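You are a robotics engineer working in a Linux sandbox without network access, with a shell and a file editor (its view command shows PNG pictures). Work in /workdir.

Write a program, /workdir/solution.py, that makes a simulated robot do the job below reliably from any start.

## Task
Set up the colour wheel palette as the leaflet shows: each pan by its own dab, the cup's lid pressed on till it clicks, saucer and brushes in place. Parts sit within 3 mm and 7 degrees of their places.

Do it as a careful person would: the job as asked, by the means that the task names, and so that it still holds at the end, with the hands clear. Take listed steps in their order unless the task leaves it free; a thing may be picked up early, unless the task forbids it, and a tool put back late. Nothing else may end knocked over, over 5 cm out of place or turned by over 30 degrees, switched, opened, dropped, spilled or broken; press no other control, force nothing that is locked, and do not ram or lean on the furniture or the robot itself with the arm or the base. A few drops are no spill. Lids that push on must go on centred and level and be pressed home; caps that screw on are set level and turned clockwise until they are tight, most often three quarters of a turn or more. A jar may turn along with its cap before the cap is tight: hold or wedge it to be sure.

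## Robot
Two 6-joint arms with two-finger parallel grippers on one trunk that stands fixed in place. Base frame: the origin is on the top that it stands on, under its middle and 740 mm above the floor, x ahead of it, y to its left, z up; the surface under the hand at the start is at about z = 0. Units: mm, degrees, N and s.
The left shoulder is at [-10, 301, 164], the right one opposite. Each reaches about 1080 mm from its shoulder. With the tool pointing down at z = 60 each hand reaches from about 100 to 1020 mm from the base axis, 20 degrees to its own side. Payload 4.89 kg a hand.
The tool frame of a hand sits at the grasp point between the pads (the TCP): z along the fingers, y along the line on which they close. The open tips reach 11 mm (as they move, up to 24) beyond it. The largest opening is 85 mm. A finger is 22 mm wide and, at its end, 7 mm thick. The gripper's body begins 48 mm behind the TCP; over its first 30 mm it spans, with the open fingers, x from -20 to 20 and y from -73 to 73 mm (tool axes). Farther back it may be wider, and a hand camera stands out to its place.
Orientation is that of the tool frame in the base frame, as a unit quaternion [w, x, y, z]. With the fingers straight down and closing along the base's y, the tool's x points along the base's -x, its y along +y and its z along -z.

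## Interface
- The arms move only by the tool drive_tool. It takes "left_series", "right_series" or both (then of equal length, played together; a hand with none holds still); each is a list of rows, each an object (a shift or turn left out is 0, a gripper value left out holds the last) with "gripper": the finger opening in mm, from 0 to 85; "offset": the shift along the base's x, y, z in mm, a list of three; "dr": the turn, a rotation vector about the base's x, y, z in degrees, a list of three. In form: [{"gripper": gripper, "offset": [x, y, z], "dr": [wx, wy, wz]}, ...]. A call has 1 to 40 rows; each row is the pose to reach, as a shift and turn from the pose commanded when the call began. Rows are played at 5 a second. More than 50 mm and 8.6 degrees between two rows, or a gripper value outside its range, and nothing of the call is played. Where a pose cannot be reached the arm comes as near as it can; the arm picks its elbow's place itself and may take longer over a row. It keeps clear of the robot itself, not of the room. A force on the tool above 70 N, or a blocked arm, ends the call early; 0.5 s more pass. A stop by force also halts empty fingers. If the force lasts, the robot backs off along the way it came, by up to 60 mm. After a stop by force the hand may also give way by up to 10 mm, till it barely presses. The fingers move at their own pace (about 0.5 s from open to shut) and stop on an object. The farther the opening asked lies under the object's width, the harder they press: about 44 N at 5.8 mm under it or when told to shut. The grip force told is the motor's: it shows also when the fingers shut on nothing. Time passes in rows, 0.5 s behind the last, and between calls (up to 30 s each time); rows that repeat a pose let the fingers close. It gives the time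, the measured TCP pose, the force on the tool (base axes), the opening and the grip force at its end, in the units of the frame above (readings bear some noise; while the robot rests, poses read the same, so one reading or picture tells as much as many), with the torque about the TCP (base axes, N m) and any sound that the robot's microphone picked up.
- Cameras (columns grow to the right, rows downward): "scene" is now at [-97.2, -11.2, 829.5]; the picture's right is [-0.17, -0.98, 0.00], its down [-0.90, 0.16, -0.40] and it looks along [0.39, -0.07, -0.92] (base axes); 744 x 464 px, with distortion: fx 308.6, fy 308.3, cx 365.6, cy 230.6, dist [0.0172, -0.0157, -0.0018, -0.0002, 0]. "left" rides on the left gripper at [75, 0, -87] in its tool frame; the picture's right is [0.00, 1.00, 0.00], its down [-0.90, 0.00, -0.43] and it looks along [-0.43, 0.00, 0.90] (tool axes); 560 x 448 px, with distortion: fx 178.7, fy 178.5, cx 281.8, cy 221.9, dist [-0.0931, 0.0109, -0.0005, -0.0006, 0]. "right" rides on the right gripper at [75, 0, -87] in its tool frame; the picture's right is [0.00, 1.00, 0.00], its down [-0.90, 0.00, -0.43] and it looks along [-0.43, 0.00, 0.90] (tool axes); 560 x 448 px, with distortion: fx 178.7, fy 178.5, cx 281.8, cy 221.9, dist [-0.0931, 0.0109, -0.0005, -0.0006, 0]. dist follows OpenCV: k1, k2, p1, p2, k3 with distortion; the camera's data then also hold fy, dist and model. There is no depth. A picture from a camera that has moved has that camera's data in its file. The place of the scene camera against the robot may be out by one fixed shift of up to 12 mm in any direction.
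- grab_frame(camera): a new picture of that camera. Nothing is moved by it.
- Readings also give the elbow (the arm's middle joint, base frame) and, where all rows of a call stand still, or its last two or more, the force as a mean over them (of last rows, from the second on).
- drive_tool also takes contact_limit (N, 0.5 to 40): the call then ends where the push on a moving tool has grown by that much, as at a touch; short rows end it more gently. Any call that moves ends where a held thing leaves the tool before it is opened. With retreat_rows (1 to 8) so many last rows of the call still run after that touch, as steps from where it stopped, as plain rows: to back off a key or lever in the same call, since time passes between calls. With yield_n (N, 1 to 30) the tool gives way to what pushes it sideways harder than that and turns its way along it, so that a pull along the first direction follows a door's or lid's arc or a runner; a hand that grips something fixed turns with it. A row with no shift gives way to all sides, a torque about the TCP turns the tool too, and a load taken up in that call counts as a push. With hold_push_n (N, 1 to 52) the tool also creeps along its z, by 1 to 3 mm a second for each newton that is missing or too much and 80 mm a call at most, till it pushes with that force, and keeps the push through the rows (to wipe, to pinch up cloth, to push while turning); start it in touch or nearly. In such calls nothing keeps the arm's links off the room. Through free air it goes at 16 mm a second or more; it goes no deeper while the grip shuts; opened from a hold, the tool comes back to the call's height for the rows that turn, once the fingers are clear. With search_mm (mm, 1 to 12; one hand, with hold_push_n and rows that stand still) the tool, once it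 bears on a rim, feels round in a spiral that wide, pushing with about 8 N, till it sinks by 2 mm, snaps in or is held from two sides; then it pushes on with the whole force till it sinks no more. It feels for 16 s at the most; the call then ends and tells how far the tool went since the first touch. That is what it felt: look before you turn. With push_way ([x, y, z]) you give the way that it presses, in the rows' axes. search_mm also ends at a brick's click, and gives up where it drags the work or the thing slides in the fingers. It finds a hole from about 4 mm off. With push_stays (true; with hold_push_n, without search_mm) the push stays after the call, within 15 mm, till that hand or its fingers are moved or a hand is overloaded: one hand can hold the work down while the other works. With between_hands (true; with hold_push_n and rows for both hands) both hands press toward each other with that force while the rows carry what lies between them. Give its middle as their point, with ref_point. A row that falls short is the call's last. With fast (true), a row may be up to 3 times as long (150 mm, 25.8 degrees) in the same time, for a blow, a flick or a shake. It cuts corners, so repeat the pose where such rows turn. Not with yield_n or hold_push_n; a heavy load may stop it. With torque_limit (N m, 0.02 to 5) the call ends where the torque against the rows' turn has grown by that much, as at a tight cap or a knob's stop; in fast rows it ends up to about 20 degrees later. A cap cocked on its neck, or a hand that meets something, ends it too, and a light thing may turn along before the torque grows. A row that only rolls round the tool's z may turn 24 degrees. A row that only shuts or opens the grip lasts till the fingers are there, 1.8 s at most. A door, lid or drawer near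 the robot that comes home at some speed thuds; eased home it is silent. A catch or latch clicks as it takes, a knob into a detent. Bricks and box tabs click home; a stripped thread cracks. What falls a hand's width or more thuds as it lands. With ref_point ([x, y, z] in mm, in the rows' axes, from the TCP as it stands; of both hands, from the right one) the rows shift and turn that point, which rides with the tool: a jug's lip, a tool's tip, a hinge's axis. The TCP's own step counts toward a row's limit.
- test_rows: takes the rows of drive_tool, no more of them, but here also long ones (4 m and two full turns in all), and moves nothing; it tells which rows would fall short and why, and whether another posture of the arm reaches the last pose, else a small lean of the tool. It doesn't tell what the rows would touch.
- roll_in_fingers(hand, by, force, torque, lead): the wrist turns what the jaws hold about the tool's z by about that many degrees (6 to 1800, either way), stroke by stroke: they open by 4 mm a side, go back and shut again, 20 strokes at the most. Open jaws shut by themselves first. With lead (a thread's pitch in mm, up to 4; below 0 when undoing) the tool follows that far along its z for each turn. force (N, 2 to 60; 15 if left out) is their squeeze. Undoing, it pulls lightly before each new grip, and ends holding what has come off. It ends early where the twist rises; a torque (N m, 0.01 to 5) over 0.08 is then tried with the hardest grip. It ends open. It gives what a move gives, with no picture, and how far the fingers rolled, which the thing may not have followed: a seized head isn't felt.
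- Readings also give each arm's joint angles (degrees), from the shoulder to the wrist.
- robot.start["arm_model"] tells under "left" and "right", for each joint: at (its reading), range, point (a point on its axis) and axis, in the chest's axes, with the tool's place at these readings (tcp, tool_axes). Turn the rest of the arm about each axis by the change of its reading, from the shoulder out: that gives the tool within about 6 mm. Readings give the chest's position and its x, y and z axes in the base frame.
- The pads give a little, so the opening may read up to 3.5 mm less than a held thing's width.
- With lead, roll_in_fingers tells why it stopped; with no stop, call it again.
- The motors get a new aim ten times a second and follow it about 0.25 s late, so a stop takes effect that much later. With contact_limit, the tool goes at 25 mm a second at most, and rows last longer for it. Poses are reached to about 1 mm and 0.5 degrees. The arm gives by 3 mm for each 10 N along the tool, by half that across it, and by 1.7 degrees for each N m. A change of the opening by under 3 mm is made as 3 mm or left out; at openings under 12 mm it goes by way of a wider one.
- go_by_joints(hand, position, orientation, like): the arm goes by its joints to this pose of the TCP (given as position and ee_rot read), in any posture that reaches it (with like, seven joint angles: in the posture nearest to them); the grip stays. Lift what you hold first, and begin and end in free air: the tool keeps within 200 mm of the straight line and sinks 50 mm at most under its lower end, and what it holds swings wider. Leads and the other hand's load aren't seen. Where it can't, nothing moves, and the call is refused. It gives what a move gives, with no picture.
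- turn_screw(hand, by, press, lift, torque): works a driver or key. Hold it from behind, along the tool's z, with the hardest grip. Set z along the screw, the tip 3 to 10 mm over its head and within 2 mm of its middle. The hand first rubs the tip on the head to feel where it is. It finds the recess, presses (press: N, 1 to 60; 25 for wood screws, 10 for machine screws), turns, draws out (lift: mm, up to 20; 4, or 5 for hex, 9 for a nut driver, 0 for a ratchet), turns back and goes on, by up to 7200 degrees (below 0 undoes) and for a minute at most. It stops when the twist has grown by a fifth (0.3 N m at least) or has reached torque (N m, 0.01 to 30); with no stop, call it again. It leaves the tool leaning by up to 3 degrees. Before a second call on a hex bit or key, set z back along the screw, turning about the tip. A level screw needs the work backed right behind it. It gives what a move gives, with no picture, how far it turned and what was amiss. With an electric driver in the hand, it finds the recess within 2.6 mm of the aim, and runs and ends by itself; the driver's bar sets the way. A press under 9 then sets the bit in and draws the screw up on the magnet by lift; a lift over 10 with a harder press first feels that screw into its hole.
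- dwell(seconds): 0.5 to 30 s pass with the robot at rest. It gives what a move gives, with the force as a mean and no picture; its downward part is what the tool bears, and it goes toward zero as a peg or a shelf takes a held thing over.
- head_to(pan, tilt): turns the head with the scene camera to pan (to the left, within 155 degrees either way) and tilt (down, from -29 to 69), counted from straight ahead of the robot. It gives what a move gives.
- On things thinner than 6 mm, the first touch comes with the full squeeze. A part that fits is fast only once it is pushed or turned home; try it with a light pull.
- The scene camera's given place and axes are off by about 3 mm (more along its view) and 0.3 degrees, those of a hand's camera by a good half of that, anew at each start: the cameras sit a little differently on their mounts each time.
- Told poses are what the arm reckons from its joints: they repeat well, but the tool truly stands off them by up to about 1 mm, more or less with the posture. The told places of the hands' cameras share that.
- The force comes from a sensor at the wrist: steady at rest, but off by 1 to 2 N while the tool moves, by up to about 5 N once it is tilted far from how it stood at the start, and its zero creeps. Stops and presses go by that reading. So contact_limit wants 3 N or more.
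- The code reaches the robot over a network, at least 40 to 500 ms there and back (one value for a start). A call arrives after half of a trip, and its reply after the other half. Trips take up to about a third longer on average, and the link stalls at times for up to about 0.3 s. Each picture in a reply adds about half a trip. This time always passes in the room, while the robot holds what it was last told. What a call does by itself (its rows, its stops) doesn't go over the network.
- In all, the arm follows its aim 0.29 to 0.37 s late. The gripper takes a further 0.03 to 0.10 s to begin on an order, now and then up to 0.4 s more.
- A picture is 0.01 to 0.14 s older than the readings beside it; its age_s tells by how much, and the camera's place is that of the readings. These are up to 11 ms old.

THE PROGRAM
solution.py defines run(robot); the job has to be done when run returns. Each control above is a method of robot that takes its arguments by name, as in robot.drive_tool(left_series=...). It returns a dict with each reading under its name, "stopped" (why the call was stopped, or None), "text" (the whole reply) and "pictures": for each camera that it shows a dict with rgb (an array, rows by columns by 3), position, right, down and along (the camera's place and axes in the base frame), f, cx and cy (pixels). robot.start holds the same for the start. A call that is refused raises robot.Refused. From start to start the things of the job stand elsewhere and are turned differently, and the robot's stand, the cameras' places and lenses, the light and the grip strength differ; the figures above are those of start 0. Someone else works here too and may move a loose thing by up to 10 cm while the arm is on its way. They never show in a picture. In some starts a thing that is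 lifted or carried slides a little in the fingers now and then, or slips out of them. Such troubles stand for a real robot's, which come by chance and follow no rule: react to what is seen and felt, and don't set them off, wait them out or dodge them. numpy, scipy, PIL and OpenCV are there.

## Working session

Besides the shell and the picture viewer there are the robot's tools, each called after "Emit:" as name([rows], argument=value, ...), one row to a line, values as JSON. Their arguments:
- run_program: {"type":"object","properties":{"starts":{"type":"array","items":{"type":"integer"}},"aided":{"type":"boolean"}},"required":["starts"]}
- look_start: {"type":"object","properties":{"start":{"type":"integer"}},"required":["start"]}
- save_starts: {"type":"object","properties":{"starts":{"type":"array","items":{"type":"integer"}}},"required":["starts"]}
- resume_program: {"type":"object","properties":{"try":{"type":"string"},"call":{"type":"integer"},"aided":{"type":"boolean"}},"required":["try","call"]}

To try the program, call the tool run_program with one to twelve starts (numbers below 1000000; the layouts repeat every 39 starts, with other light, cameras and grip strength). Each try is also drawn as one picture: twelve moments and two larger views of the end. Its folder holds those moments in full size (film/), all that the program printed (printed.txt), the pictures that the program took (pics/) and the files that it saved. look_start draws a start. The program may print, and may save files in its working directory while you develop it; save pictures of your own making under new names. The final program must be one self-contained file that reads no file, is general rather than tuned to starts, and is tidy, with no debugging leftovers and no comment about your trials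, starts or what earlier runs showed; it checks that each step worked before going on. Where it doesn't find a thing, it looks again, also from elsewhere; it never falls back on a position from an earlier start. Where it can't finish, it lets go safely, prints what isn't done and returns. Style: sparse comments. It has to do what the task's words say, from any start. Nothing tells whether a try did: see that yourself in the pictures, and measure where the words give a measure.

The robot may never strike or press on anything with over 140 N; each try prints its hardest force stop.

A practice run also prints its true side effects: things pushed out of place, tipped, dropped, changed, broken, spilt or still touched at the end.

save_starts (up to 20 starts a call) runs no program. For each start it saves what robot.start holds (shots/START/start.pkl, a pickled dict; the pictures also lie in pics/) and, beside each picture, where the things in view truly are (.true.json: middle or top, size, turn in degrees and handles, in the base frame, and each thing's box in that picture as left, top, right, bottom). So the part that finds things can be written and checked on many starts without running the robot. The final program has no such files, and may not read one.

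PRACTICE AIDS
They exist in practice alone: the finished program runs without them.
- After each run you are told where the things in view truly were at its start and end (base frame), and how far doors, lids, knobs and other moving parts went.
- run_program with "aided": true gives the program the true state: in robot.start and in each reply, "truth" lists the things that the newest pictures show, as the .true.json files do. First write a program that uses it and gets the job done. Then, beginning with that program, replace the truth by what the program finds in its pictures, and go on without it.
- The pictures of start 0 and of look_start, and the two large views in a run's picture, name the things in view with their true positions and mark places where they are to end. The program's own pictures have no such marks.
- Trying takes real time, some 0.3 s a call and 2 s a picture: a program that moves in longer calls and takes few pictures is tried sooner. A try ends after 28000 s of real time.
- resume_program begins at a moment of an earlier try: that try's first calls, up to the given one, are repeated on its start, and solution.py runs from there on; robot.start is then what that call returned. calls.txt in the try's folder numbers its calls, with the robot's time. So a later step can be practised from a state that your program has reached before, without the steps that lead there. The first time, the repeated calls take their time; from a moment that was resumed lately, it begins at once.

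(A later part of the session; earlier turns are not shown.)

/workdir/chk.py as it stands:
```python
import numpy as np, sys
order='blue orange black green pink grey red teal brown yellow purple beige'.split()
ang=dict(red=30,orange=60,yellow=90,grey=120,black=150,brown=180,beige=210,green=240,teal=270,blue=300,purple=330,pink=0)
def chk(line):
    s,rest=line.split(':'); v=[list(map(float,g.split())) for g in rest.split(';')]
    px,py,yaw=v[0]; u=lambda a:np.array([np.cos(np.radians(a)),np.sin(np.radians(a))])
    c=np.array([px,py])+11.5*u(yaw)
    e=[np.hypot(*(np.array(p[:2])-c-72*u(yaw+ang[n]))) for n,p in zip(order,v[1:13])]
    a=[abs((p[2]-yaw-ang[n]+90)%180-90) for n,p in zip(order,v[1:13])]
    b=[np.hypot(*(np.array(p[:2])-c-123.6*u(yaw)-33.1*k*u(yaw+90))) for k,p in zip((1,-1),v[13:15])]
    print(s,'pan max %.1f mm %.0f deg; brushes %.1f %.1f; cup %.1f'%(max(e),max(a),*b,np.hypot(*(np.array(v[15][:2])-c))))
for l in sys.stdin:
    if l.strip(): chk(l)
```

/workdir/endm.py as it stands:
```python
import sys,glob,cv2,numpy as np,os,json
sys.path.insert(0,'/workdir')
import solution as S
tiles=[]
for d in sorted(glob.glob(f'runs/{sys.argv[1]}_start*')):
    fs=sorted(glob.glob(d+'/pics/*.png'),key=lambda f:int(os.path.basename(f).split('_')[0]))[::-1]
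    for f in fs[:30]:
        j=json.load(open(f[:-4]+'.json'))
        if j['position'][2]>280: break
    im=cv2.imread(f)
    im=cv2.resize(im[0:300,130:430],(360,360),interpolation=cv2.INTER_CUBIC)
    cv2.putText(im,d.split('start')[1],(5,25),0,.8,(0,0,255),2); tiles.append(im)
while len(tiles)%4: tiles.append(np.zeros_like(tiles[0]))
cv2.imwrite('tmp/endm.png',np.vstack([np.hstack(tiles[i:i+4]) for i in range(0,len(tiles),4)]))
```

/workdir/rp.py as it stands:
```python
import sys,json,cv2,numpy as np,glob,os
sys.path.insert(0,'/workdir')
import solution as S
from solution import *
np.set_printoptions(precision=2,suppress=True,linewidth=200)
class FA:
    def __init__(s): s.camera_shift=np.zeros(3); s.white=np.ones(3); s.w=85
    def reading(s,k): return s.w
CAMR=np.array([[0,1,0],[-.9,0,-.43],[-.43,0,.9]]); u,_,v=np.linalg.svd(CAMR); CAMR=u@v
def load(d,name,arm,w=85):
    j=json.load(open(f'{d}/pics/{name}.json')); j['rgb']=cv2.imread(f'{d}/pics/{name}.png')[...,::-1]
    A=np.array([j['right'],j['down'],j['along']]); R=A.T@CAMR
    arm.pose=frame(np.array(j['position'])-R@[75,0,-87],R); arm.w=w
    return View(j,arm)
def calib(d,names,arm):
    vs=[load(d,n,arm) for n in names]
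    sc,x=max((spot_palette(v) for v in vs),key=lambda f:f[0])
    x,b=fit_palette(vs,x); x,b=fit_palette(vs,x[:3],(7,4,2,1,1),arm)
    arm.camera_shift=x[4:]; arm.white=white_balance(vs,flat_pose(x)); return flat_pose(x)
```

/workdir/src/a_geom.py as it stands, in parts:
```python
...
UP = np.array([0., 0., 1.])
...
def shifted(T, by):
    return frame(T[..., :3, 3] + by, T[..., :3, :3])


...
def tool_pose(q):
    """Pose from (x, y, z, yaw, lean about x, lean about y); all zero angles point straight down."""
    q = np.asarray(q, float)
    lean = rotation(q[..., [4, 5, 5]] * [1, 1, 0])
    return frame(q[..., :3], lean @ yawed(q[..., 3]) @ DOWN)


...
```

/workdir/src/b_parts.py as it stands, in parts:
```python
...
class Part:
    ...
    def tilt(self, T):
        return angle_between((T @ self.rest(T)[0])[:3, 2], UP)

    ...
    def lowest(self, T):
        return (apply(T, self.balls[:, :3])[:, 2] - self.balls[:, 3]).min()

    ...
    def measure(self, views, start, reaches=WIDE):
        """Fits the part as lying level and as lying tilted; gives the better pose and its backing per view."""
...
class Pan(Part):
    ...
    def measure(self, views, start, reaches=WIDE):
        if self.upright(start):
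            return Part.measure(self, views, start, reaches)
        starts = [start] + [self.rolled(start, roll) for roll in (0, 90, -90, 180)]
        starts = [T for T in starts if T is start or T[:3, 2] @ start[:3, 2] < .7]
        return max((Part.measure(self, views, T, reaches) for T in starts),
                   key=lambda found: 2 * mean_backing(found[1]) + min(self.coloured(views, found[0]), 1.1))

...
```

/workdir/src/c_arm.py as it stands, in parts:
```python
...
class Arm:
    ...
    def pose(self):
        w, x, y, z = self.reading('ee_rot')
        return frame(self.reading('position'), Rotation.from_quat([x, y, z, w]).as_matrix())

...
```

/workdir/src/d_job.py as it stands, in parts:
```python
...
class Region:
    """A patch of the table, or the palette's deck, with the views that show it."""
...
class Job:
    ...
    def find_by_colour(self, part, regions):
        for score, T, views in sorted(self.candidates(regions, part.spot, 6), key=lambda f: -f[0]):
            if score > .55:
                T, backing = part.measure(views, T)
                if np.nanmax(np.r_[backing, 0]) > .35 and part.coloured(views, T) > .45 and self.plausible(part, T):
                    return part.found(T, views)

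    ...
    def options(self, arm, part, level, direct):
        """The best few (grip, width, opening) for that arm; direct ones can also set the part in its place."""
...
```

Emit:
run_program(starts=[3909,3902,3905,3908,3911,3913,3916,3917,3920,3921,3923,3925], aided=false)

```text
start 3909: the program ran to its end; ended at 862 s after 618 calls; force stops 0; side effects: none; picture: runs/039_start3909/film.png
truly, at the start (base frame, mm): colour wheel palette middle [244.0, -31.0, 18.0], turned 13.0 degrees; blue paint pan middle [180.0, 366.0, 14.0], turned -101.0 degrees; orange paint pan middle [223.0, 282.0, 14.0], turned -35.0 degrees; black paint pan middle [222.0, 203.0, 14.0], turned 98.0 degrees; green paint pan middle [275.0, 370.0, 14.0], turned -11.0 degrees; pink paint pan middle [277.0, 302.0, 14.0], turned 0.0 degrees; grey paint pan middle [283.0, 255.0, 14.0], turned 5.0 degrees; red paint pan middle [174.0, -221.0, 12.0], turned -29.0 degrees; teal paint pan middle [174.0, -344.0, 12.0], turned 39.0 degrees; brown paint pan middle [185.0, -405.0, 14.0], turned 53.0 degrees; yellow paint pan middle [338.0, -264.0, 14.0], turned -45.0 degrees; purple paint pan middle [271.0, -325.0, 14.0], turned 107.0 degrees; beige paint pan middle [288.0, -439.0, 11.0], turned -59.0 degrees; wash brush middle [362.0, -332.0, 76.0], turned -90.0 degrees; quill brush middle [362.0, -394.0, 76.0], turned -90.0 degrees; water cup middle [359.0, 271.0, 28.0], turned -16.0 degrees
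truly, at the end (base frame, mm): colour wheel palette middle [243.0, -34.0, 18.0], turned 14.0 degrees; blue paint pan middle [304.0, -82.0, 17.0], turned 134.0 degrees; orange paint pan middle [273.0, 38.0, 17.0], turned -106.0 degrees; black paint pan middle [184.0, -11.0, 17.0], turned 164.0 degrees; green paint pan middle [234.0, -100.0, 17.0], turned 75.0 degrees; pink paint pan middle [324.0, -13.0, 17.0], turned 15.0 degrees; grey paint pan middle [204.0, 20.0, 17.0], turned -45.0 degrees; red paint pan middle [305.0, 19.0, 17.0], turned 44.0 degrees; teal paint pan middle [272.0, -100.0, 17.0], turned 104.0 degrees; brown paint pan middle [184.0, -48.0, 17.0], turned 14.0 degrees; yellow paint pan middle [236.0, 39.0, 17.0], turned 104.0 degrees; purple paint pan middle [323.0, -50.0, 17.0], turned 165.0 degrees; beige paint pan middle [203.0, -81.0, 17.0], turned 45.0 degrees; wash brush middle [366.0, 31.0, 79.0], turned -96.0 degrees; quill brush middle [382.0, -32.0, 79.0], turned -56.0 degrees; water cup middle [255.0, -31.0, 31.0], turned -22.0 degrees
orange pan: stopped on the way: stopped in row 4 (left hand): the held thing left the tool; the commanded pose is now the measured one
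Everything is in its place.

start 3902: the program ran to its end; ended at 1129 s after 679 calls; force stops 0; side effects: none; picture: runs/039_start3902/film.png
truly, at the start (base frame, mm): colour wheel palette middle [301.0, -119.0, 18.0], turned -80.0 degrees; blue paint pan middle [177.0, 299.0, 8.0], turned 53.0 degrees; orange paint pan middle [217.0, 180.0, 14.0], turned 2.0 degrees; black paint pan middle [217.0, 112.0, 14.0], turned 12.0 degrees; green paint pan middle [281.0, 280.0, 14.0], turned 158.0 degrees; pink paint pan middle [323.0, 226.0, 14.0], turned -51.0 degrees; grey paint pan middle [317.0, 99.0, 14.0], turned 122.0 degrees; red paint pan middle [189.0, -347.0, 14.0], turned -158.0 degrees; teal paint pan middle [217.0, -420.0, 14.0], turned -12.0 degrees; brown paint pan middle [218.0, -508.0, 14.0], turned -50.0 degrees; yellow paint pan middle [267.0, -344.0, 14.0], turned 132.0 degrees; purple paint pan middle [272.0, -456.0, 14.0], turned -98.0 degrees; beige paint pan middle [339.0, -538.0, 11.0], turned 15.0 degrees; wash brush middle [362.0, -432.0, 76.0], turned -90.0 degrees; quill brush middle [362.0, -494.0, 76.0], turned -90.0 degrees; water cup middle [397.0, 131.0, 28.0], turned 28.0 degrees
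truly, at the end (base frame, mm): colour wheel palette middle [299.0, -119.0, 18.0], turned -80.0 degrees; blue paint pan middle [245.0, -176.0, 17.0], turned -140.0 degrees; orange paint pan middle [368.0, -156.0, 17.0], turned -21.0 degrees; black paint pan middle [326.0, -63.0, 17.0], turned 70.0 degrees; green paint pan middle [233.0, -105.0, 17.0], turned -20.0 degrees; pink paint pan middle [312.0, -201.0, 17.0], turned 100.0 degrees; grey paint pan middle [356.0, -85.0, 17.0], turned 39.0 degrees; red paint pan middle [346.0, -187.0, 17.0], turned -50.0 degrees; teal paint pan middle [230.0, -143.0, 17.0], turned 9.0 degrees; brown paint pan middle [288.0, -60.0, 17.0], turned -81.0 degrees; yellow paint pan middle [372.0, -119.0, 17.0], turned -170.0 degrees; purple paint pan middle [275.0, -198.0, 17.0], turned -110.0 degrees; beige paint pan middle [255.0, -76.0, 17.0], turned -50.0 degrees; wash brush middle [354.0, -247.0, 79.0], turned -92.0 degrees; quill brush middle [289.0, -258.0, 79.0], turned -90.0 degrees; water cup middle [301.0, -131.0, 31.0], turned 26.0 degrees
beige pan: it does not go in
lid: no grip can be reached
lid: no grip can be reached
lid: no grip can be reached
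Everything is in its place.

start 3905: the program ran to its end; ended at 767 s after 570 calls; force stops 0; side effects: none; picture: runs/039_start3905/film.png
truly, at the start (base frame, mm): colour wheel palette middle [316.0, -18.0, 18.0], turned -91.0 degrees; blue paint pan middle [212.0, 390.0, 13.0], turned -41.0 degrees; orange paint pan middle [178.0, 252.0, 13.0], turned -25.0 degrees; black paint pan middle [237.0, 224.0, 14.0], turned 158.0 degrees; green paint pan middle [259.0, 330.0, 14.0], turned -54.0 degrees; pink paint pan middle [287.0, 280.0, 14.0], turned -1.0 degrees; grey paint pan middle [287.0, 212.0, 14.0], turned 4.0 degrees; red paint pan middle [197.0, -213.0, 8.0], turned -142.0 degrees; teal paint pan middle [214.0, -342.0, 14.0], turned -16.0 degrees; brown paint pan middle [233.0, -414.0, 14.0], turned 89.0 degrees; yellow paint pan middle [272.0, -295.0, 14.0], turned 79.0 degrees; purple paint pan middle [316.0, -343.0, 14.0], turned -36.0 degrees; beige paint pan middle [280.0, -415.0, 14.0], turned 7.0 degrees; wash brush middle [358.0, -364.0, 76.0], turned -94.0 degrees; quill brush middle [354.0, -426.0, 76.0], turned -94.0 degrees; water cup middle [379.0, 196.0, 28.0], turned 5.0 degrees
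truly, at the end (base frame, mm): colour wheel palette middle [317.0, -21.0, 18.0], turned -92.0 degrees; blue paint pan middle [254.0, -66.0, 17.0], turned 28.0 degrees; orange paint pan middle [378.0, -70.0, 17.0], turned 148.0 degrees; black paint pan middle [354.0, 29.0, 17.0], turned -122.0 degrees; green paint pan middle [256.0, 5.0, 17.0], turned -31.0 degrees; pink paint pan middle [315.0, -104.0, 17.0], turned -91.0 degrees; grey paint pan middle [381.0, 2.0, 17.0], turned 29.0 degrees; red paint pan middle [351.0, -96.0, 17.0], turned -62.0 degrees; teal paint pan middle [245.0, -30.0, 17.0], turned -2.0 degrees; brown paint pan middle [319.0, 40.0, 17.0], turned 88.0 degrees; yellow paint pan middle [389.0, -35.0, 17.0], turned -2.0 degrees; purple paint pan middle [280.0, -93.0, 17.0], turned 58.0 degrees; beige paint pan middle [283.0, 32.0, 17.0], turned 118.0 degrees; wash brush middle [347.0, -157.0, 79.0], turned -86.0 degrees; quill brush middle [281.0, -155.0, 79.0], turned -85.0 degrees; water cup middle [318.0, -32.0, 31.0], turned 12.0 degrees
green pan: it is not where it was
Everything is in its place.

start 3908: the program ran to its end; ended at 939 s after 581 calls; force stops 0; side effects: none; picture: runs/039_start3908/film.png
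truly, at the start (base frame, mm): colour wheel palette middle [302.0, -70.0, 18.0], turned -90.0 degrees; blue paint pan middle [188.0, 337.0, 14.0], turned 142.0 degrees; orange paint pan middle [191.0, 275.0, 14.0], turned 139.0 degrees; black paint pan middle [209.0, 111.0, 8.0], turned 0.0 degrees; green paint pan middle [270.0, 333.0, 14.0], turned 78.0 degrees; pink paint pan middle [274.0, 276.0, 14.0], turned -161.0 degrees; grey paint pan middle [265.0, 204.0, 14.0], turned 38.0 degrees; red paint pan middle [217.0, -311.0, 14.0], turned -19.0 degrees; teal paint pan middle [198.0, -370.0, 14.0], turned -12.0 degrees; brown paint pan middle [173.0, -469.0, 14.0], turned 50.0 degrees; yellow paint pan middle [268.0, -303.0, 14.0], turned -8.0 degrees; purple paint pan middle [268.0, -371.0, 14.0], turned -9.0 degrees; beige paint pan middle [282.0, -474.0, 14.0], turned 44.0 degrees; wash brush middle [343.0, -383.0, 76.0], turned -90.0 degrees; quill brush middle [343.0, -445.0, 76.0], turned -90.0 degrees; water cup middle [390.0, 224.0, 28.0], turned 127.0 degrees
truly, at the end (base frame, mm): colour wheel palette middle [302.0, -70.0, 18.0], turned -90.0 degrees; blue paint pan middle [239.0, -119.0, 17.0], turned -150.0 degrees; orange paint pan middle [364.0, -118.0, 17.0], turned -30.0 degrees; black paint pan middle [338.0, -20.0, 17.0], turned -120.0 degrees; green paint pan middle [240.0, -46.0, 17.0], turned -30.0 degrees; pink paint pan middle [301.0, -154.0, 17.0], turned 90.0 degrees; grey paint pan middle [364.0, -46.0, 17.0], turned 31.0 degrees; red paint pan middle [338.0, -145.0, 17.0], turned -60.0 degrees; teal paint pan middle [229.0, -82.0, 17.0], turned 0.0 degrees; brown paint pan middle [301.0, -11.0, 17.0], turned 91.0 degrees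; yellow paint pan middle [374.0, -82.0, 17.0], turned 0.0 degrees; purple paint pan middle [266.0, -144.0, 17.0], turned 60.0 degrees; beige paint pan middle [265.0, -20.0, 17.0], turned 120.0 degrees; wash brush middle [336.0, -206.0, 79.0], turned -101.0 degrees; quill brush middle [269.0, -207.0, 79.0], turned -101.0 degrees; water cup middle [302.0, -83.0, 31.0], turned 117.0 degrees
Everything is in its place.

start 3911: the program ran to its end; ended at 683 s after 541 calls; force stops 0; side effects: none; picture: runs/039_start3911/film.png
truly, at the start (base frame, mm): colour wheel palette middle [318.0, -109.0, 18.0], turned -89.0 degrees; blue paint pan middle [207.0, 282.0, 14.0], turned 152.0 degrees; orange paint pan middle [215.0, 186.0, 14.0], turned 2.0 degrees; black paint pan middle [229.0, 102.0, 14.0], turned -67.0 degrees; green paint pan middle [266.0, 231.0, 14.0], turned 162.0 degrees; pink paint pan middle [285.0, 186.0, 14.0], turned -1.0 degrees; grey paint pan middle [285.0, 118.0, 14.0], turned 4.0 degrees; red paint pan middle [246.0, -305.0, 11.0], turned 170.0 degrees; teal paint pan middle [211.0, -449.0, 14.0], turned 112.0 degrees; brown paint pan middle [173.0, -509.0, 12.0], turned -14.0 degrees; yellow paint pan middle [287.0, -352.0, 14.0], turned -8.0 degrees; purple paint pan middle [301.0, -405.0, 14.0], turned -144.0 degrees; beige paint pan middle [326.0, -510.0, 14.0], turned -113.0 degrees; wash brush middle [362.0, -432.0, 76.0], turned -90.0 degrees; quill brush middle [362.0, -494.0, 76.0], turned -90.0 degrees; water cup middle [395.0, 170.0, 28.0], turned 46.0 degrees
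truly, at the end (base frame, mm): colour wheel palette middle [318.0, -109.0, 18.0], turned -89.0 degrees; blue paint pan middle [256.0, -157.0, 17.0], turned -149.0 degrees; orange paint pan middle [381.0, -155.0, 17.0], turned -29.0 degrees; black paint pan middle [352.0, -58.0, 17.0], turned -119.0 degrees; green paint pan middle [255.0, -85.0, 17.0], turned 150.0 degrees; pink paint pan middle [319.0, -192.0, 17.0], turned -89.0 degrees; grey paint pan middle [380.0, -84.0, 17.0], turned 31.0 degrees; red paint pan middle [355.0, -182.0, 17.0], turned 121.0 degrees; teal paint pan middle [246.0, -122.0, 17.0], turned -178.0 degrees; brown paint pan middle [317.0, -48.0, 17.0], turned -89.0 degrees; yellow paint pan middle [390.0, -119.0, 17.0], turned 1.0 degrees; purple paint pan middle [283.0, -184.0, 17.0], turned -119.0 degrees; beige paint pan middle [281.0, -58.0, 17.0], turned -59.0 degrees; wash brush middle [354.0, -244.0, 79.0], turned -99.0 degrees; quill brush middle [287.0, -245.0, 79.0], turned -99.0 degrees; water cup middle [317.0, -120.0, 31.0], turned 37.0 degrees
Everything is in its place.

start 3913: the program ran to its end; ended at 1172 s after 703 calls; force stops 0; side effects: none; picture: runs/039_start3913/film.png
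truly, at the start (base frame, mm): colour wheel palette middle [309.0, -22.0, 18.0], turned -95.0 degrees; blue paint pan middle [188.0, 397.0, 11.0], turned -154.0 degrees; orange paint pan middle [187.0, 299.0, 14.0], turned -69.0 degrees; black paint pan middle [221.0, 213.0, 14.0], turned 13.0 degrees; green paint pan middle [298.0, 367.0, 14.0], turned 112.0 degrees; pink paint pan middle [290.0, 282.0, 14.0], turned 0.0 degrees; grey paint pan middle [294.0, 184.0, 14.0], turned -19.0 degrees; red paint pan middle [234.0, -246.0, 14.0], turned -139.0 degrees; teal paint pan middle [233.0, -308.0, 14.0], turned -10.0 degrees; brown paint pan middle [226.0, -398.0, 14.0], turned 130.0 degrees; yellow paint pan middle [287.0, -252.0, 14.0], turned -8.0 degrees; purple paint pan middle [307.0, -343.0, 14.0], turned -122.0 degrees; beige paint pan middle [334.0, -438.0, 12.0], turned 130.0 degrees; wash brush middle [362.0, -332.0, 76.0], turned -90.0 degrees; quill brush middle [362.0, -394.0, 76.0], turned -90.0 degrees; water cup middle [366.0, 215.0, 28.0], turned -89.0 degrees
truly, at the end (base frame, mm): colour wheel palette middle [309.0, -24.0, 18.0], turned -96.0 degrees; blue paint pan middle [242.0, -65.0, 17.0], turned -157.0 degrees; orange paint pan middle [367.0, -77.0, 17.0], turned 144.0 degrees; black paint pan middle [350.0, 23.0, 17.0], turned 54.0 degrees; green paint pan middle [250.0, 7.0, 17.0], turned 144.0 degrees; pink paint pan middle [301.0, -107.0, 17.0], turned -96.0 degrees; grey paint pan middle [374.0, -6.0, 17.0], turned 25.0 degrees; red paint pan middle [338.0, -101.0, 17.0], turned -65.0 degrees; teal paint pan middle [237.0, -28.0, 17.0], turned -6.0 degrees; brown paint pan middle [316.0, 36.0, 17.0], turned -96.0 degrees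; yellow paint pan middle [380.0, -43.0, 17.0], turned -6.0 degrees; purple paint pan middle [266.0, -93.0, 17.0], turned -126.0 degrees; beige paint pan middle [279.0, 30.0, 17.0], turned -66.0 degrees; wash brush middle [329.0, -162.0, 79.0], turned -86.0 degrees; quill brush middle [263.0, -155.0, 79.0], turned -86.0 degrees; water cup middle [308.0, -35.0, 31.0], turned -86.0 degrees
blue pan: stopped while lifting
blue pan: it is not where it was
blue pan: the grip missed (17.6 mm)
blue pan: it is not where it was
Everything is in its place.

start 3916: the program ran to its end; ended at 882 s after 605 calls; force stops 0; side effects: none; picture: runs/039_start3916/film.png
truly, at the start (base frame, mm): colour wheel palette middle [317.0, -104.0, 18.0], turned -91.0 degrees; blue paint pan middle [194.0, 230.0, 14.0], turned -32.0 degrees; orange paint pan middle [175.0, 179.0, 12.0], turned -168.0 degrees; black paint pan middle [203.0, 118.0, 14.0], turned -22.0 degrees; green paint pan middle [288.0, 260.0, 14.0], turned 58.0 degrees; pink paint pan middle [346.0, 163.0, 14.0], turned -169.0 degrees; grey paint pan middle [287.0, 112.0, 14.0], turned 4.0 degrees; red paint pan middle [179.0, -318.0, 13.0], turned 2.0 degrees; teal paint pan middle [217.0, -420.0, 14.0], turned -12.0 degrees; brown paint pan middle [237.0, -474.0, 14.0], turned 101.0 degrees; yellow paint pan middle [268.0, -336.0, 14.0], turned 97.0 degrees; purple paint pan middle [265.0, -414.0, 14.0], turned -85.0 degrees; beige paint pan middle [319.0, -475.0, 14.0], turned 148.0 degrees; wash brush middle [362.0, -432.0, 76.0], turned -90.0 degrees; quill brush middle [362.0, -494.0, 76.0], turned -90.0 degrees; water cup middle [385.0, 103.0, 28.0], turned -93.0 degrees
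truly, at the end (base frame, mm): colour wheel palette middle [317.0, -104.0, 18.0], turned -91.0 degrees; blue paint pan middle [254.0, -151.0, 17.0], turned 29.0 degrees; orange paint pan middle [379.0, -152.0, 17.0], turned 149.0 degrees; black paint pan middle [354.0, -54.0, 17.0], turned -121.0 degrees; green paint pan middle [255.0, -78.0, 17.0], turned -31.0 degrees; pink paint pan middle [316.0, -187.0, 17.0], turned 89.0 degrees; grey paint pan middle [380.0, -81.0, 17.0], turned 30.0 degrees; red paint pan middle [352.0, -178.0, 17.0], turned -61.0 degrees; teal paint pan middle [245.0, -115.0, 17.0], turned -1.0 degrees; brown paint pan middle [318.0, -43.0, 17.0], turned 89.0 degrees; yellow paint pan middle [389.0, -117.0, 17.0], turned 179.0 degrees; purple paint pan middle [280.0, -177.0, 17.0], turned -121.0 degrees; beige paint pan middle [282.0, -52.0, 17.0], turned -60.0 degrees; wash brush middle [349.0, -240.0, 79.0], turned -81.0 degrees; quill brush middle [282.0, -238.0, 79.0], turned -80.0 degrees; water cup middle [316.0, -115.0, 31.0], turned -81.0 degrees
beige pan: the fingers met something
beige pan: the fingers met something
lid: stopped while lifting
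Everything is in its place.

start 3917: the program ran to its end; ended at 704 s after 534 calls; force stops 0; side effects: none; picture: runs/039_start3917/film.png
truly, at the start (base frame, mm): colour wheel palette middle [299.0, -15.0, 18.0], turned -87.0 degrees; blue paint pan middle [188.0, 329.0, 14.0], turned -21.0 degrees; orange paint pan middle [237.0, 295.0, 14.0], turned -110.0 degrees; black paint pan middle [213.0, 229.0, 14.0], turned 11.0 degrees; green paint pan middle [273.0, 367.0, 14.0], turned -130.0 degrees; pink paint pan middle [299.0, 280.0, 14.0], turned -23.0 degrees; grey paint pan middle [283.0, 228.0, 14.0], turned 3.0 degrees; red paint pan middle [189.0, -224.0, 14.0], turned 29.0 degrees; teal paint pan middle [247.0, -297.0, 14.0], turned -55.0 degrees; brown paint pan middle [212.0, -381.0, 14.0], turned 53.0 degrees; yellow paint pan middle [289.0, -222.0, 14.0], turned 97.0 degrees; purple paint pan middle [327.0, -289.0, 14.0], turned -18.0 degrees; beige paint pan middle [362.0, -418.0, 12.0], turned 137.0 degrees; wash brush middle [372.0, -312.0, 76.0], turned -86.0 degrees; quill brush middle [377.0, -373.0, 76.0], turned -86.0 degrees; water cup middle [346.0, 211.0, 28.0], turned 148.0 degrees
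truly, at the end (base frame, mm): colour wheel palette middle [299.0, -16.0, 18.0], turned -87.0 degrees; blue paint pan middle [239.0, -67.0, 17.0], turned -147.0 degrees; orange paint pan middle [364.0, -60.0, 17.0], turned -27.0 degrees; black paint pan middle [332.0, 36.0, 17.0], turned 63.0 degrees; green paint pan middle [236.0, 5.0, 17.0], turned 153.0 degrees; pink paint pan middle [303.0, -99.0, 17.0], turned -87.0 degrees; grey paint pan middle [360.0, 12.0, 17.0], turned 33.0 degrees; red paint pan middle [338.0, -88.0, 17.0], turned 123.0 degrees; teal paint pan middle [228.0, -31.0, 17.0], turned 3.0 degrees; brown paint pan middle [295.0, 44.0, 17.0], turned -87.0 degrees; yellow paint pan middle [372.0, -24.0, 17.0], turned -177.0 degrees; purple paint pan middle [267.0, -92.0, 17.0], turned 63.0 degrees; beige paint pan middle [260.0, 33.0, 17.0], turned 123.0 degrees; wash brush middle [339.0, -149.0, 79.0], turned -93.0 degrees; quill brush middle [273.0, -153.0, 79.0], turned -93.0 degrees; water cup middle [299.0, -28.0, 31.0], turned 141.0 degrees
Everything is in its place.

start 3920: the program ran to its end; ended at 1008 s after 680 calls; force stops 0; side effects: none; picture: runs/039_start3920/film.png
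truly, at the start (base frame, mm): colour wheel palette middle [312.0, -1.0, 18.0], turned -88.0 degrees; blue paint pan middle [236.0, 374.0, 14.0], turned -129.0 degrees; orange paint pan middle [200.0, 268.0, 14.0], turned -102.0 degrees; black paint pan middle [202.0, 197.0, 14.0], turned 74.0 degrees; green paint pan middle [287.0, 348.0, 14.0], turned -13.0 degrees; pink paint pan middle [303.0, 293.0, 14.0], turned -123.0 degrees; grey paint pan middle [275.0, 222.0, 14.0], turned -45.0 degrees; red paint pan middle [199.0, -227.0, 14.0], turned 15.0 degrees; teal paint pan middle [188.0, -281.0, 14.0], turned -175.0 degrees; brown paint pan middle [213.0, -426.0, 11.0], turned -119.0 degrees; yellow paint pan middle [295.0, -211.0, 12.0], turned -13.0 degrees; purple paint pan middle [267.0, -330.0, 14.0], turned -78.0 degrees; beige paint pan middle [279.0, -419.0, 14.0], turned -74.0 degrees; wash brush middle [347.0, -356.0, 76.0], turned -107.0 degrees; quill brush middle [329.0, -416.0, 76.0], turned -107.0 degrees; water cup middle [378.0, 250.0, 28.0], turned -42.0 degrees
truly, at the end (base frame, mm): colour wheel palette middle [303.0, 1.0, 18.0], turned -85.0 degrees; blue paint pan middle [245.0, -52.0, 17.0], turned -145.0 degrees; orange paint pan middle [368.0, -41.0, 17.0], turned 154.0 degrees; black paint pan middle [334.0, 54.0, 17.0], turned 65.0 degrees; green paint pan middle [239.0, 20.0, 17.0], turned -25.0 degrees; pink paint pan middle [310.0, -82.0, 17.0], turned -85.0 degrees; grey paint pan middle [362.0, 30.0, 17.0], turned 35.0 degrees; red paint pan middle [345.0, -69.0, 17.0], turned 125.0 degrees; teal paint pan middle [232.0, -17.0, 17.0], turned -175.0 degrees; brown paint pan middle [298.0, 61.0, 17.0], turned 94.0 degrees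; yellow paint pan middle [375.0, -5.0, 17.0], turned 5.0 degrees; purple paint pan middle [274.0, -76.0, 17.0], turned -115.0 degrees; beige paint pan middle [263.0, 48.0, 17.0], turned 125.0 degrees; wash brush middle [347.0, -131.0, 79.0], turned -110.0 degrees; quill brush middle [281.0, -137.0, 79.0], turned -112.0 degrees; water cup middle [304.0, -11.0, 31.0], turned -47.0 degrees
blue pan: it does not go in
grey pan: it does not go in
Everything is in its place.

start 3921: the program ran to its end; ended at 936 s after 557 calls; force stops 0; side effects: none; picture: runs/039_start3921/film.png
truly, at the start (base frame, mm): colour wheel palette middle [311.0, -129.0, 18.0], turned -95.0 degrees; blue paint pan middle [236.0, 249.0, 14.0], turned -26.0 degrees; orange paint pan middle [172.0, 201.0, 11.0], turned -92.0 degrees; black paint pan middle [189.0, 126.0, 14.0], turned -101.0 degrees; green paint pan middle [318.0, 288.0, 13.0], turned 96.0 degrees; pink paint pan middle [287.0, 180.0, 14.0], turned -1.0 degrees; grey paint pan middle [270.0, 111.0, 14.0], turned -29.0 degrees; red paint pan middle [193.0, -341.0, 14.0], turned -134.0 degrees; teal paint pan middle [208.0, -432.0, 14.0], turned -79.0 degrees; brown paint pan middle [258.0, -538.0, 11.0], turned -12.0 degrees; yellow paint pan middle [249.0, -342.0, 14.0], turned 115.0 degrees; purple paint pan middle [297.0, -421.0, 14.0], turned -154.0 degrees; beige paint pan middle [287.0, -488.0, 14.0], turned 11.0 degrees; wash brush middle [362.0, -432.0, 76.0], turned -90.0 degrees; quill brush middle [362.0, -494.0, 76.0], turned -90.0 degrees; water cup middle [362.0, 112.0, 28.0], turned -90.0 degrees
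truly, at the end (base frame, mm): colour wheel palette middle [312.0, -128.0, 18.0], turned -95.0 degrees; blue paint pan middle [246.0, -169.0, 17.0], turned 25.0 degrees; orange paint pan middle [370.0, -181.0, 17.0], turned -35.0 degrees; black paint pan middle [353.0, -82.0, 17.0], turned -125.0 degrees; green paint pan middle [252.0, -98.0, 17.0], turned 145.0 degrees; pink paint pan middle [304.0, -211.0, 17.0], turned -95.0 degrees; grey paint pan middle [376.0, -110.0, 17.0], turned 25.0 degrees; red paint pan middle [340.0, -206.0, 17.0], turned -65.0 degrees; teal paint pan middle [239.0, -133.0, 17.0], turned -6.0 degrees; brown paint pan middle [317.0, -68.0, 17.0], turned 85.0 degrees; yellow paint pan middle [382.0, -147.0, 17.0], turned 174.0 degrees; purple paint pan middle [269.0, -198.0, 17.0], turned -125.0 degrees; beige paint pan middle [281.0, -74.0, 17.0], turned 115.0 degrees; wash brush middle [333.0, -266.0, 79.0], turned -86.0 degrees; quill brush middle [266.0, -260.0, 79.0], turned -66.0 degrees; water cup middle [310.0, -140.0, 31.0], turned -85.0 degrees
brown pan: its place cannot be reached with this grip
Everything is in its place.

start 3923: the program ran to its end; ended at 830 s after 587 calls; force stops 0; side effects: none; picture: runs/039_start3923/film.png
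truly, at the start (base frame, mm): colour wheel palette middle [311.0, -19.0, 18.0], turned -90.0 degrees; blue paint pan middle [195.0, 349.0, 14.0], turned -71.0 degrees; orange paint pan middle [203.0, 284.0, 14.0], turned -68.0 degrees; black paint pan middle [175.0, 221.0, 12.0], turned -22.0 degrees; green paint pan middle [284.0, 363.0, 14.0], turned -148.0 degrees; pink paint pan middle [258.0, 273.0, 14.0], turned 133.0 degrees; grey paint pan middle [286.0, 200.0, 14.0], turned 0.0 degrees; red paint pan middle [204.0, -218.0, 14.0], turned 59.0 degrees; teal paint pan middle [217.0, -320.0, 14.0], turned -12.0 degrees; brown paint pan middle [217.0, -371.0, 14.0], turned 162.0 degrees; yellow paint pan middle [267.0, -241.0, 14.0], turned 109.0 degrees; purple paint pan middle [315.0, -313.0, 14.0], turned 146.0 degrees; beige paint pan middle [321.0, -428.0, 13.0], turned 52.0 degrees; wash brush middle [362.0, -332.0, 76.0], turned -90.0 degrees; quill brush middle [362.0, -394.0, 76.0], turned -90.0 degrees; water cup middle [349.0, 216.0, 28.0], turned 13.0 degrees
truly, at the end (base frame, mm): colour wheel palette middle [308.0, -21.0, 18.0], turned -90.0 degrees; blue paint pan middle [247.0, -69.0, 17.0], turned 30.0 degrees; orange paint pan middle [371.0, -68.0, 17.0], turned -30.0 degrees; black paint pan middle [344.0, 30.0, 17.0], turned 60.0 degrees; green paint pan middle [246.0, 3.0, 17.0], turned 150.0 degrees; pink paint pan middle [309.0, -104.0, 17.0], turned 90.0 degrees; grey paint pan middle [370.0, 4.0, 17.0], turned 30.0 degrees; red paint pan middle [345.0, -94.0, 17.0], turned -60.0 degrees; teal paint pan middle [237.0, -33.0, 17.0], turned 0.0 degrees; brown paint pan middle [308.0, 40.0, 17.0], turned -89.0 degrees; yellow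 paint pan middle [380.0, -32.0, 17.0], turned -179.0 degrees; purple paint pan middle [273.0, -95.0, 17.0], turned 60.0 degrees; beige paint pan middle [273.0, 30.0, 17.0], turned 120.0 degrees; wash brush middle [343.0, -156.0, 79.0], turned -100.0 degrees; quill brush middle [277.0, -157.0, 79.0], turned -39.0 degrees; water cup middle [308.0, -32.0, 31.0], turned -17.0 degrees
lid: it is not where it was
Everything is in its place.

start 3925: the program ran to its end; ended at 683 s after 534 calls; force stops 0; side effects: none; picture: runs/039_start3925/film.png
truly, at the start (base frame, mm): colour wheel palette middle [302.0, -20.0, 18.0], turned -90.0 degrees; blue paint pan middle [249.0, 367.0, 14.0], turned -40.0 degrees; orange paint pan middle [235.0, 294.0, 14.0], turned -130.0 degrees; black paint pan middle [231.0, 235.0, 14.0], turned -147.0 degrees; green paint pan middle [337.0, 390.0, 13.0], turned 80.0 degrees; pink paint pan middle [287.0, 280.0, 14.0], turned -1.0 degrees; grey paint pan middle [327.0, 170.0, 13.0], turned 89.0 degrees; red paint pan middle [176.0, -209.0, 11.0], turned -116.0 degrees; teal paint pan middle [232.0, -306.0, 14.0], turned 50.0 degrees; brown paint pan middle [234.0, -413.0, 14.0], turned -59.0 degrees; yellow paint pan middle [325.0, -231.0, 14.0], turned 120.0 degrees; purple paint pan middle [277.0, -357.0, 14.0], turned -93.0 degrees; beige paint pan middle [296.0, -435.0, 11.0], turned -168.0 degrees; wash brush middle [362.0, -332.0, 76.0], turned -90.0 degrees; quill brush middle [362.0, -394.0, 76.0], turned -90.0 degrees; water cup middle [415.0, 192.0, 26.0], turned 0.0 degrees
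truly, at the end (base frame, mm): colour wheel palette middle [302.0, -23.0, 18.0], turned -91.0 degrees; blue paint pan middle [239.0, -69.0, 17.0], turned -151.0 degrees; orange paint pan middle [363.0, -72.0, 17.0], turned 149.0 degrees; black paint pan middle [339.0, 26.0, 17.0], turned -122.0 degrees; green paint pan middle [240.0, 3.0, 17.0], turned 149.0 degrees; pink paint pan middle [300.0, -106.0, 17.0], turned -92.0 degrees; grey paint pan middle [365.0, 0.0, 17.0], turned 29.0 degrees; red paint pan middle [335.0, -98.0, 17.0], turned -61.0 degrees; teal paint pan middle [230.0, -33.0, 17.0], turned -1.0 degrees; brown paint pan middle [304.0, 38.0, 17.0], turned 88.0 degrees; yellow paint pan middle [374.0, -36.0, 17.0], turned 179.0 degrees; purple paint pan middle [264.0, -96.0, 17.0], turned -122.0 degrees; beige paint pan middle [268.0, 28.0, 17.0], turned -61.0 degrees; wash brush middle [332.0, -159.0, 79.0], turned -81.0 degrees; quill brush middle [265.0, -158.0, 79.0], turned -42.0 degrees; water cup middle [301.0, -34.0, 31.0], turned 14.0 degrees
Everything is in its place.
```

```bash
cd /workdir; cp solution.py tmp/solution_v4.py; python3 chk.py <<'E'
3909: 243 -34 14; 304 -82 134; 273 38 -106; 184 -11 164; 234 -100 75; 324 -13 15; 204 20 -45; 305 19 44; 272 -100 104; 184 -48 14; 236 39 104; 323 -50 165; 203 -81 45; 366 31; 382 -32; 255 -31
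3902: 299 -119 -80; 245 -176 -140; 368 -156 -21; 326 -63 70; 233 -105 -20; 312 -201 100; 356 -85 39; 346 -187 -50; 230 -143 9; 288 -60 -81; 372 -119 -170; 275 -198 -110; 255 -76 -50; 354 -247; 289 -258; 301 -131
3905: 317 -21 -92; 254 -66 28; 378 -70 148; 354 29 -122; 256 5 -31; 315 -104 -91; 381 2 29; 351 -96 -62; 245 -30 -2; 319 40 88; 389 -35 -2; 280 -93 58; 283 32 118; 347 -157; 281 -155; 318 -32
3908: 302 -70 -90; 239 -119 -150; 364 -118 -30; 338 -20 -120; 240 -46 -30; 301 -154 90; 364 -46 31; 338 -145 -60; 229 -82 0; 301 -11 91; 374 -82 0; 266 -144 60; 265 -20 120; 336 -206; 269 -207; 302 -83
3911: 318 -109 -89; 256 -157 -149; 381 -155 -29; 352 -58 -119; 255 -85 150; 319 -192 -89; 380 -84 31; 355 -182 121; 246 -122 -178; 317 -48 -89; 390 -119 1; 283 -184 -119; 281 -58 -59; 354 -244; 287 -245; 317 -120
3913: 309 -24 -96; 242 -65 -157; 367 -77 144; 350 23 54; 250 7 144; 301 -107 -96; 374 -6 25; 338 -101 -65; 237 -28 -6; 316 36 -96; 380 -43 -6; 266 -93 -126; 279 30 -66; 329 -162; 263 -155; 308 -35
3916: 317 -104 -91; 254 -151 29; 379 -152 149; 354 -54 -121; 255 -78 -31; 316 -187 89; 380 -81 30; 352 -178 -61; 245 -115 -1; 318 -43 89; 389 -117 179; 280 -177 -121; 282 -52 -60; 349 -240; 282 -238; 316 -115
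3917: 299 -16 -87; 239 -67 -147; 364 -60 -27; 332 36 63; 236 5 153; 303 -99 -87; 360 12 33; 338 -88 123; 228 -31 3; 295 44 -87; 372 -24 -177; 267 -92 63; 260 33 123; 339 -149; 273 -153; 299 -28
3920: 303 1 -85; 245 -52 -145; 368 -41 154; 334 54 65; 239 20 -25; 310 -82 -85; 362 30 35; 345 -69 125; 232 -17 -175; 298 61 94; 375 -5 5; 274 -76 -115; 263 48 125; 347 -131; 281 -137; 304 -11
3921: 312 -128 -95; 246 -169 25; 370 -181 -35; 353 -82 -125; 252 -98 145; 304 -211 -95; 376 -110 25; 340 -206 -65; 239 -133 -6; 317 -68 85; 382 -147 174; 269 -198 -125; 281 -74 115; 333 -266; 266 -260; 310 -140
3923: 308 -21 -90; 247 -69 30; 371 -68 -30; 344 30 60; 246 3 150; 309 -104 90; 370 4 30; 345 -94 -60; 237 -33 0; 308 40 -89; 380 -32 -179; 273 -95 60; 273 30 120; 343 -156; 277 -157; 308 -32
3925: 302 -23 -91; 239 -69 -151; 363 -72 149; 339 26 -122; 240 3 149; 300 -106 -92; 365 0 29; 335 -98 -61; 230 -33 -1; 304 38 88; 374 -36 179; 264 -96 -122; 268 28 -61; 332 -159; 265 -158; 301 -34
E
python3 endm.py 039
```

```text
3909 pan max 1.2 mm 1 deg; brushes 0.2 1.4; cup 0.9
3902 pan max 2.0 mm 1 deg; brushes 1.3 0.9; cup 0.7
3905 pan max 1.7 mm 1 deg; brushes 1.6 1.8; cup 1.5
3908 pan max 1.8 mm 1 deg; brushes 1.3 1.9; cup 1.5
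3911 pan max 1.2 mm 1 deg; brushes 0.7 0.4; cup 1.3
3913 pan max 1.2 mm 1 deg; brushes 1.2 1.0; cup 0.5
3916 pan max 0.8 mm 1 deg; brushes 1.3 0.7; cup 0.9
3917 pan max 0.9 mm 0 deg; brushes 0.2 0.4; cup 0.8
3920 pan max 1.3 mm 1 deg; brushes 0.8 1.0; cup 0.5
3921 pan max 1.9 mm 1 deg; brushes 0.6 1.3; cup 1.1
3923 pan max 1.4 mm 1 deg; brushes 1.9 2.3; cup 0.5
3925 pan max 1.8 mm 1 deg; brushes 0.8 1.6; cup 0.9
```

View /workdir/tmp/endm.png

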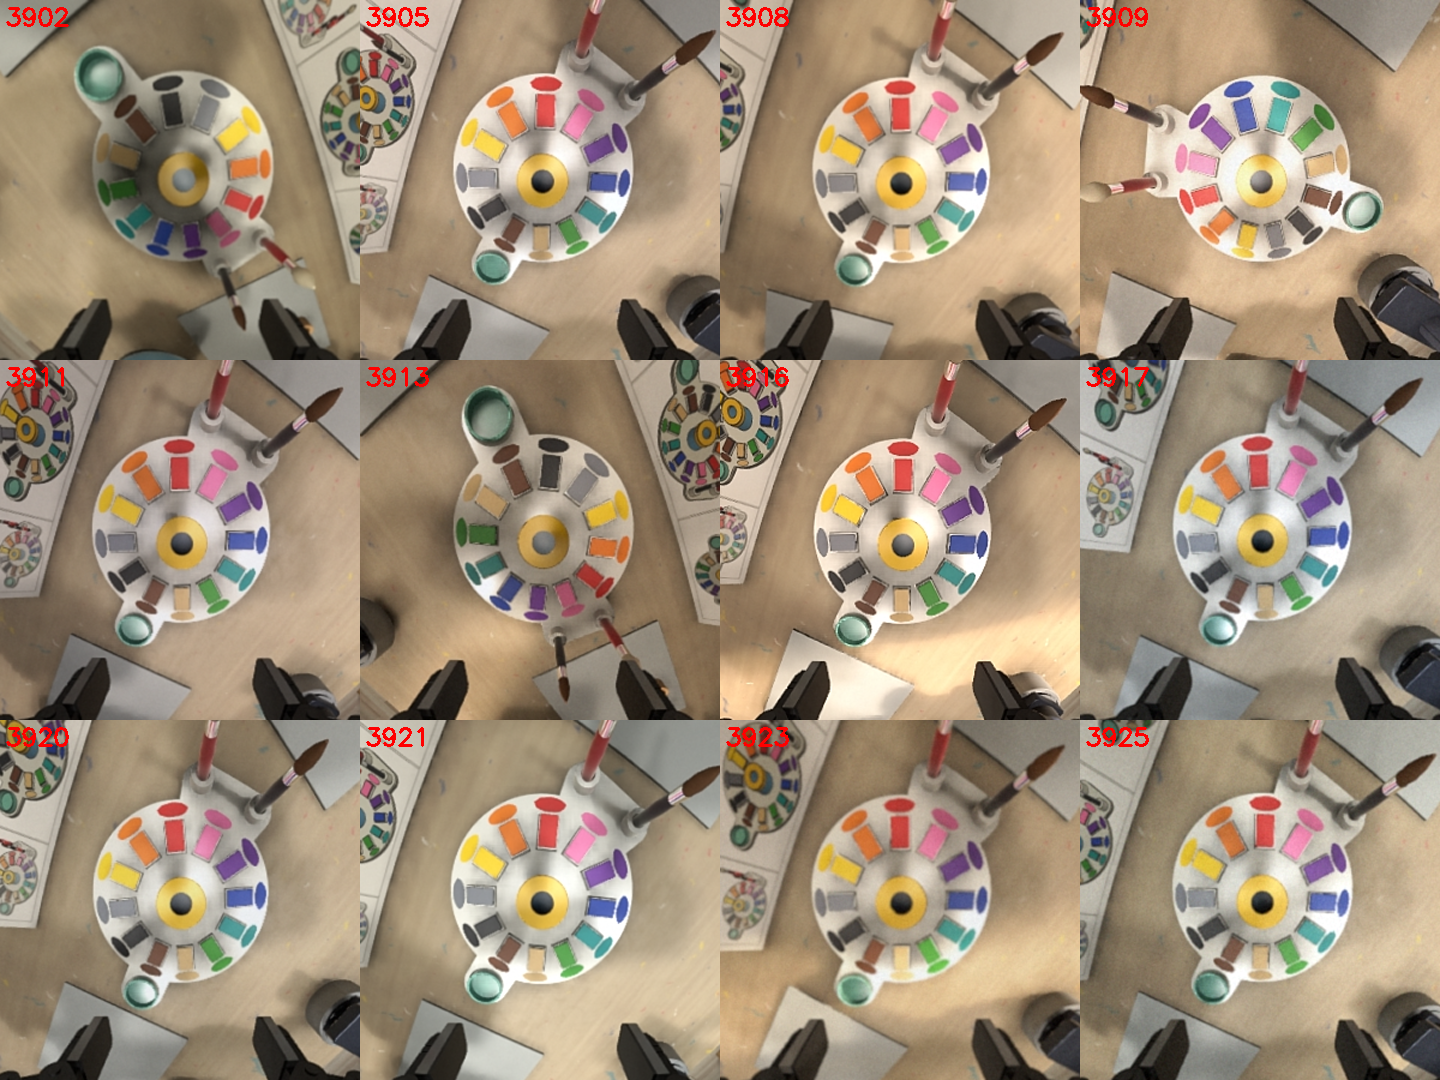

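View /workdir/runs/039_start3902/film.png

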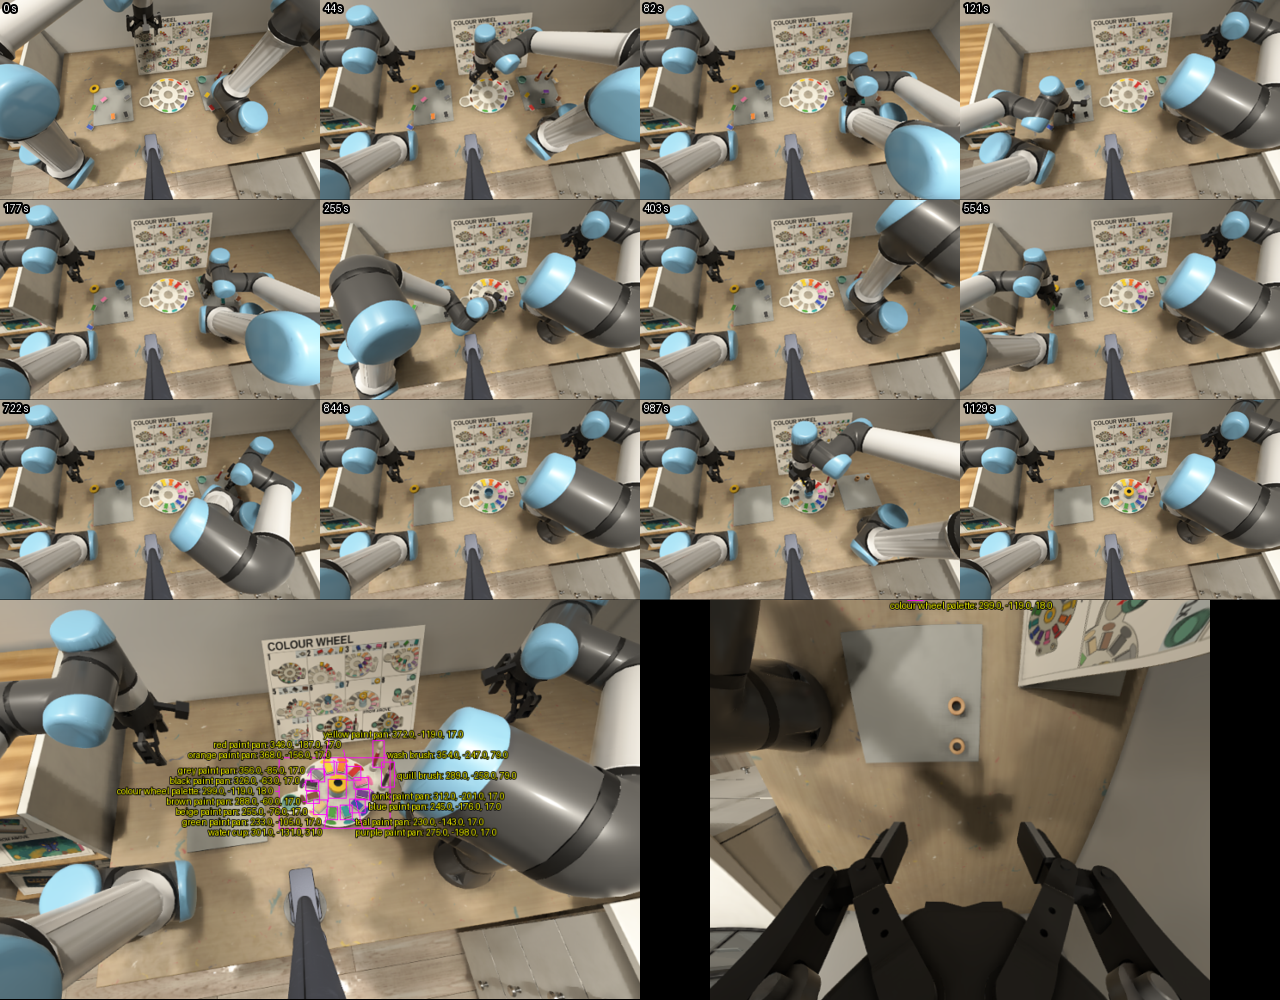

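```bash
cd /workdir && python3 - <<'E'
import glob,os,json
d='runs/039_start3902'
fs=sorted([os.path.basename(f)[:-4] for f in glob.glob(d+'/pics/*.png')],key=lambda f:int(f.split('_')[0]))[3:]
for f in fs[:11]+fs[-75:]:
    p=json.load(open(f'{d}/pics/{f}.json'))['position']
    if 'left' in f and p[1]>100 or f in fs[:11]: print(f,[round(x) for x in p],end='; ')
E
```

```text
007_left [299, 117, 308]; 011_left [294, -148, 213]; 014_left [288, -126, 212]; 018_left [308, -122, 213]; 023_left [369, 191, 308]; 027_right [299, -384, 306]; 030_right [292, -117, 211]; 034_right [288, -137, 211]; 037_right [307, -143, 211]; 043_right [370, -455, 306]; 047_right [189, -273, 224]; 427_left [322, 156, 178]; 460_left [201, 180, 147]; 516_left [381, 185, 202]; 521_left [327, 102, 171]; 543_left [299, 118, 307]; 557_left [369, 194, 307]; 658_left [299, 118, 307]; 671_left [370, 194, 307]; 674_left [300, 119, 308]; 688_left [370, 194, 308]; 691_left [400, 282, 164]; 696_left [420, 174, 114]; 700_left [391, 172, 116]; 
```

```bash
cd /workdir && cat > t_s7.py <<'E'
from rp import *
import warnings
warnings.simplefilter('ignore')
d='runs/039_start3902'; a=FA()
pal=calib(d,['011_left','014_left','018_left'],a)
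class Rb:
    start={'left_position':[370,270,220],'left_ee_rot':list(np.roll(Rotation.from_matrix(tool_pose([0,0,0,90,0,0])[:3,:3]).as_quat(),1)),'right_position':[370,-530,220],'right_ee_rot':list(np.roll(Rotation.from_matrix(tool_pose([0,0,0,-90,0,0])[:3,:3]).as_quat(),1))}
j=Job(Rb); j.palette=pal; j.middle_y=pal[1,3]; j.surveys=1; lid=j.lid
for names in (['007_left','023_left'],['543_left','557_left'],['658_left','671_left'],['674_left','688_left']):
    vs=[load(d,n,a) for n in names]; lid.lost=True
    j.find_by_colour(lid,[Region(vs,(315,j.middle_y+260),(255,300),False)])
    print(names,lid.pose[:3,3],lid.tilt(lid.pose),lid.lowest(lid.pose),[len(j.options(j.arms[0],lid,l,dr)) for l,dr in ((0,1),(1,1),(2,0),(3,0))])
    T=lid.pose
    for dz in (1,2):
        lid.pose=shifted(T,dz*UP); print('    +',dz,[len(j.options(j.arms[0],lid,l,dr)) for l,dr in ((0,1),(1,1))])
vs=[load(d,'691_left',a,85),load(d,'696_left',a,65)]
T,b=lid.measure(vs,lid.pose); print(T[:3,3],lid.tilt(T),lid.lowest(T),b)
im=[cv2.imread(f'{d}/pics/{n}.png') for n in ('557_left','691_left')]
cv2.imwrite('tmp/m.png',np.hstack(im))
E
python3 t_s7.py
```

```text
['007_left', '023_left'] [402.41 278.5   -0.51] 8.236236322555325 -4.2464068450588766 [0, 0, 0, 0]
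    + 1 [0, 0]
    + 2 [0, 3]
['543_left', '557_left'] [402.61 279.05  -1.45] 8.971316613917496 -5.499895913545135 [0, 0, 0, 0]
    + 1 [0, 0]
    + 2 [0, 0]
['658_left', '671_left'] [402.61 278.63  -0.09] 9.774328247220105 -4.413213549822997 [0, 0, 0, 0]
    + 1 [0, 0]
    + 2 [0, 3]
['674_left', '688_left'] [402.67 278.74  -0.81] 8.012363001711726 -4.481188240564806 [0, 0, 0, 0]
    + 1 [0, 0]
    + 2 [0, 0]
[401.62 277.75   2.87] 8.23413209200458 -0.8812728777596286 [0.87 0.7 ]
```

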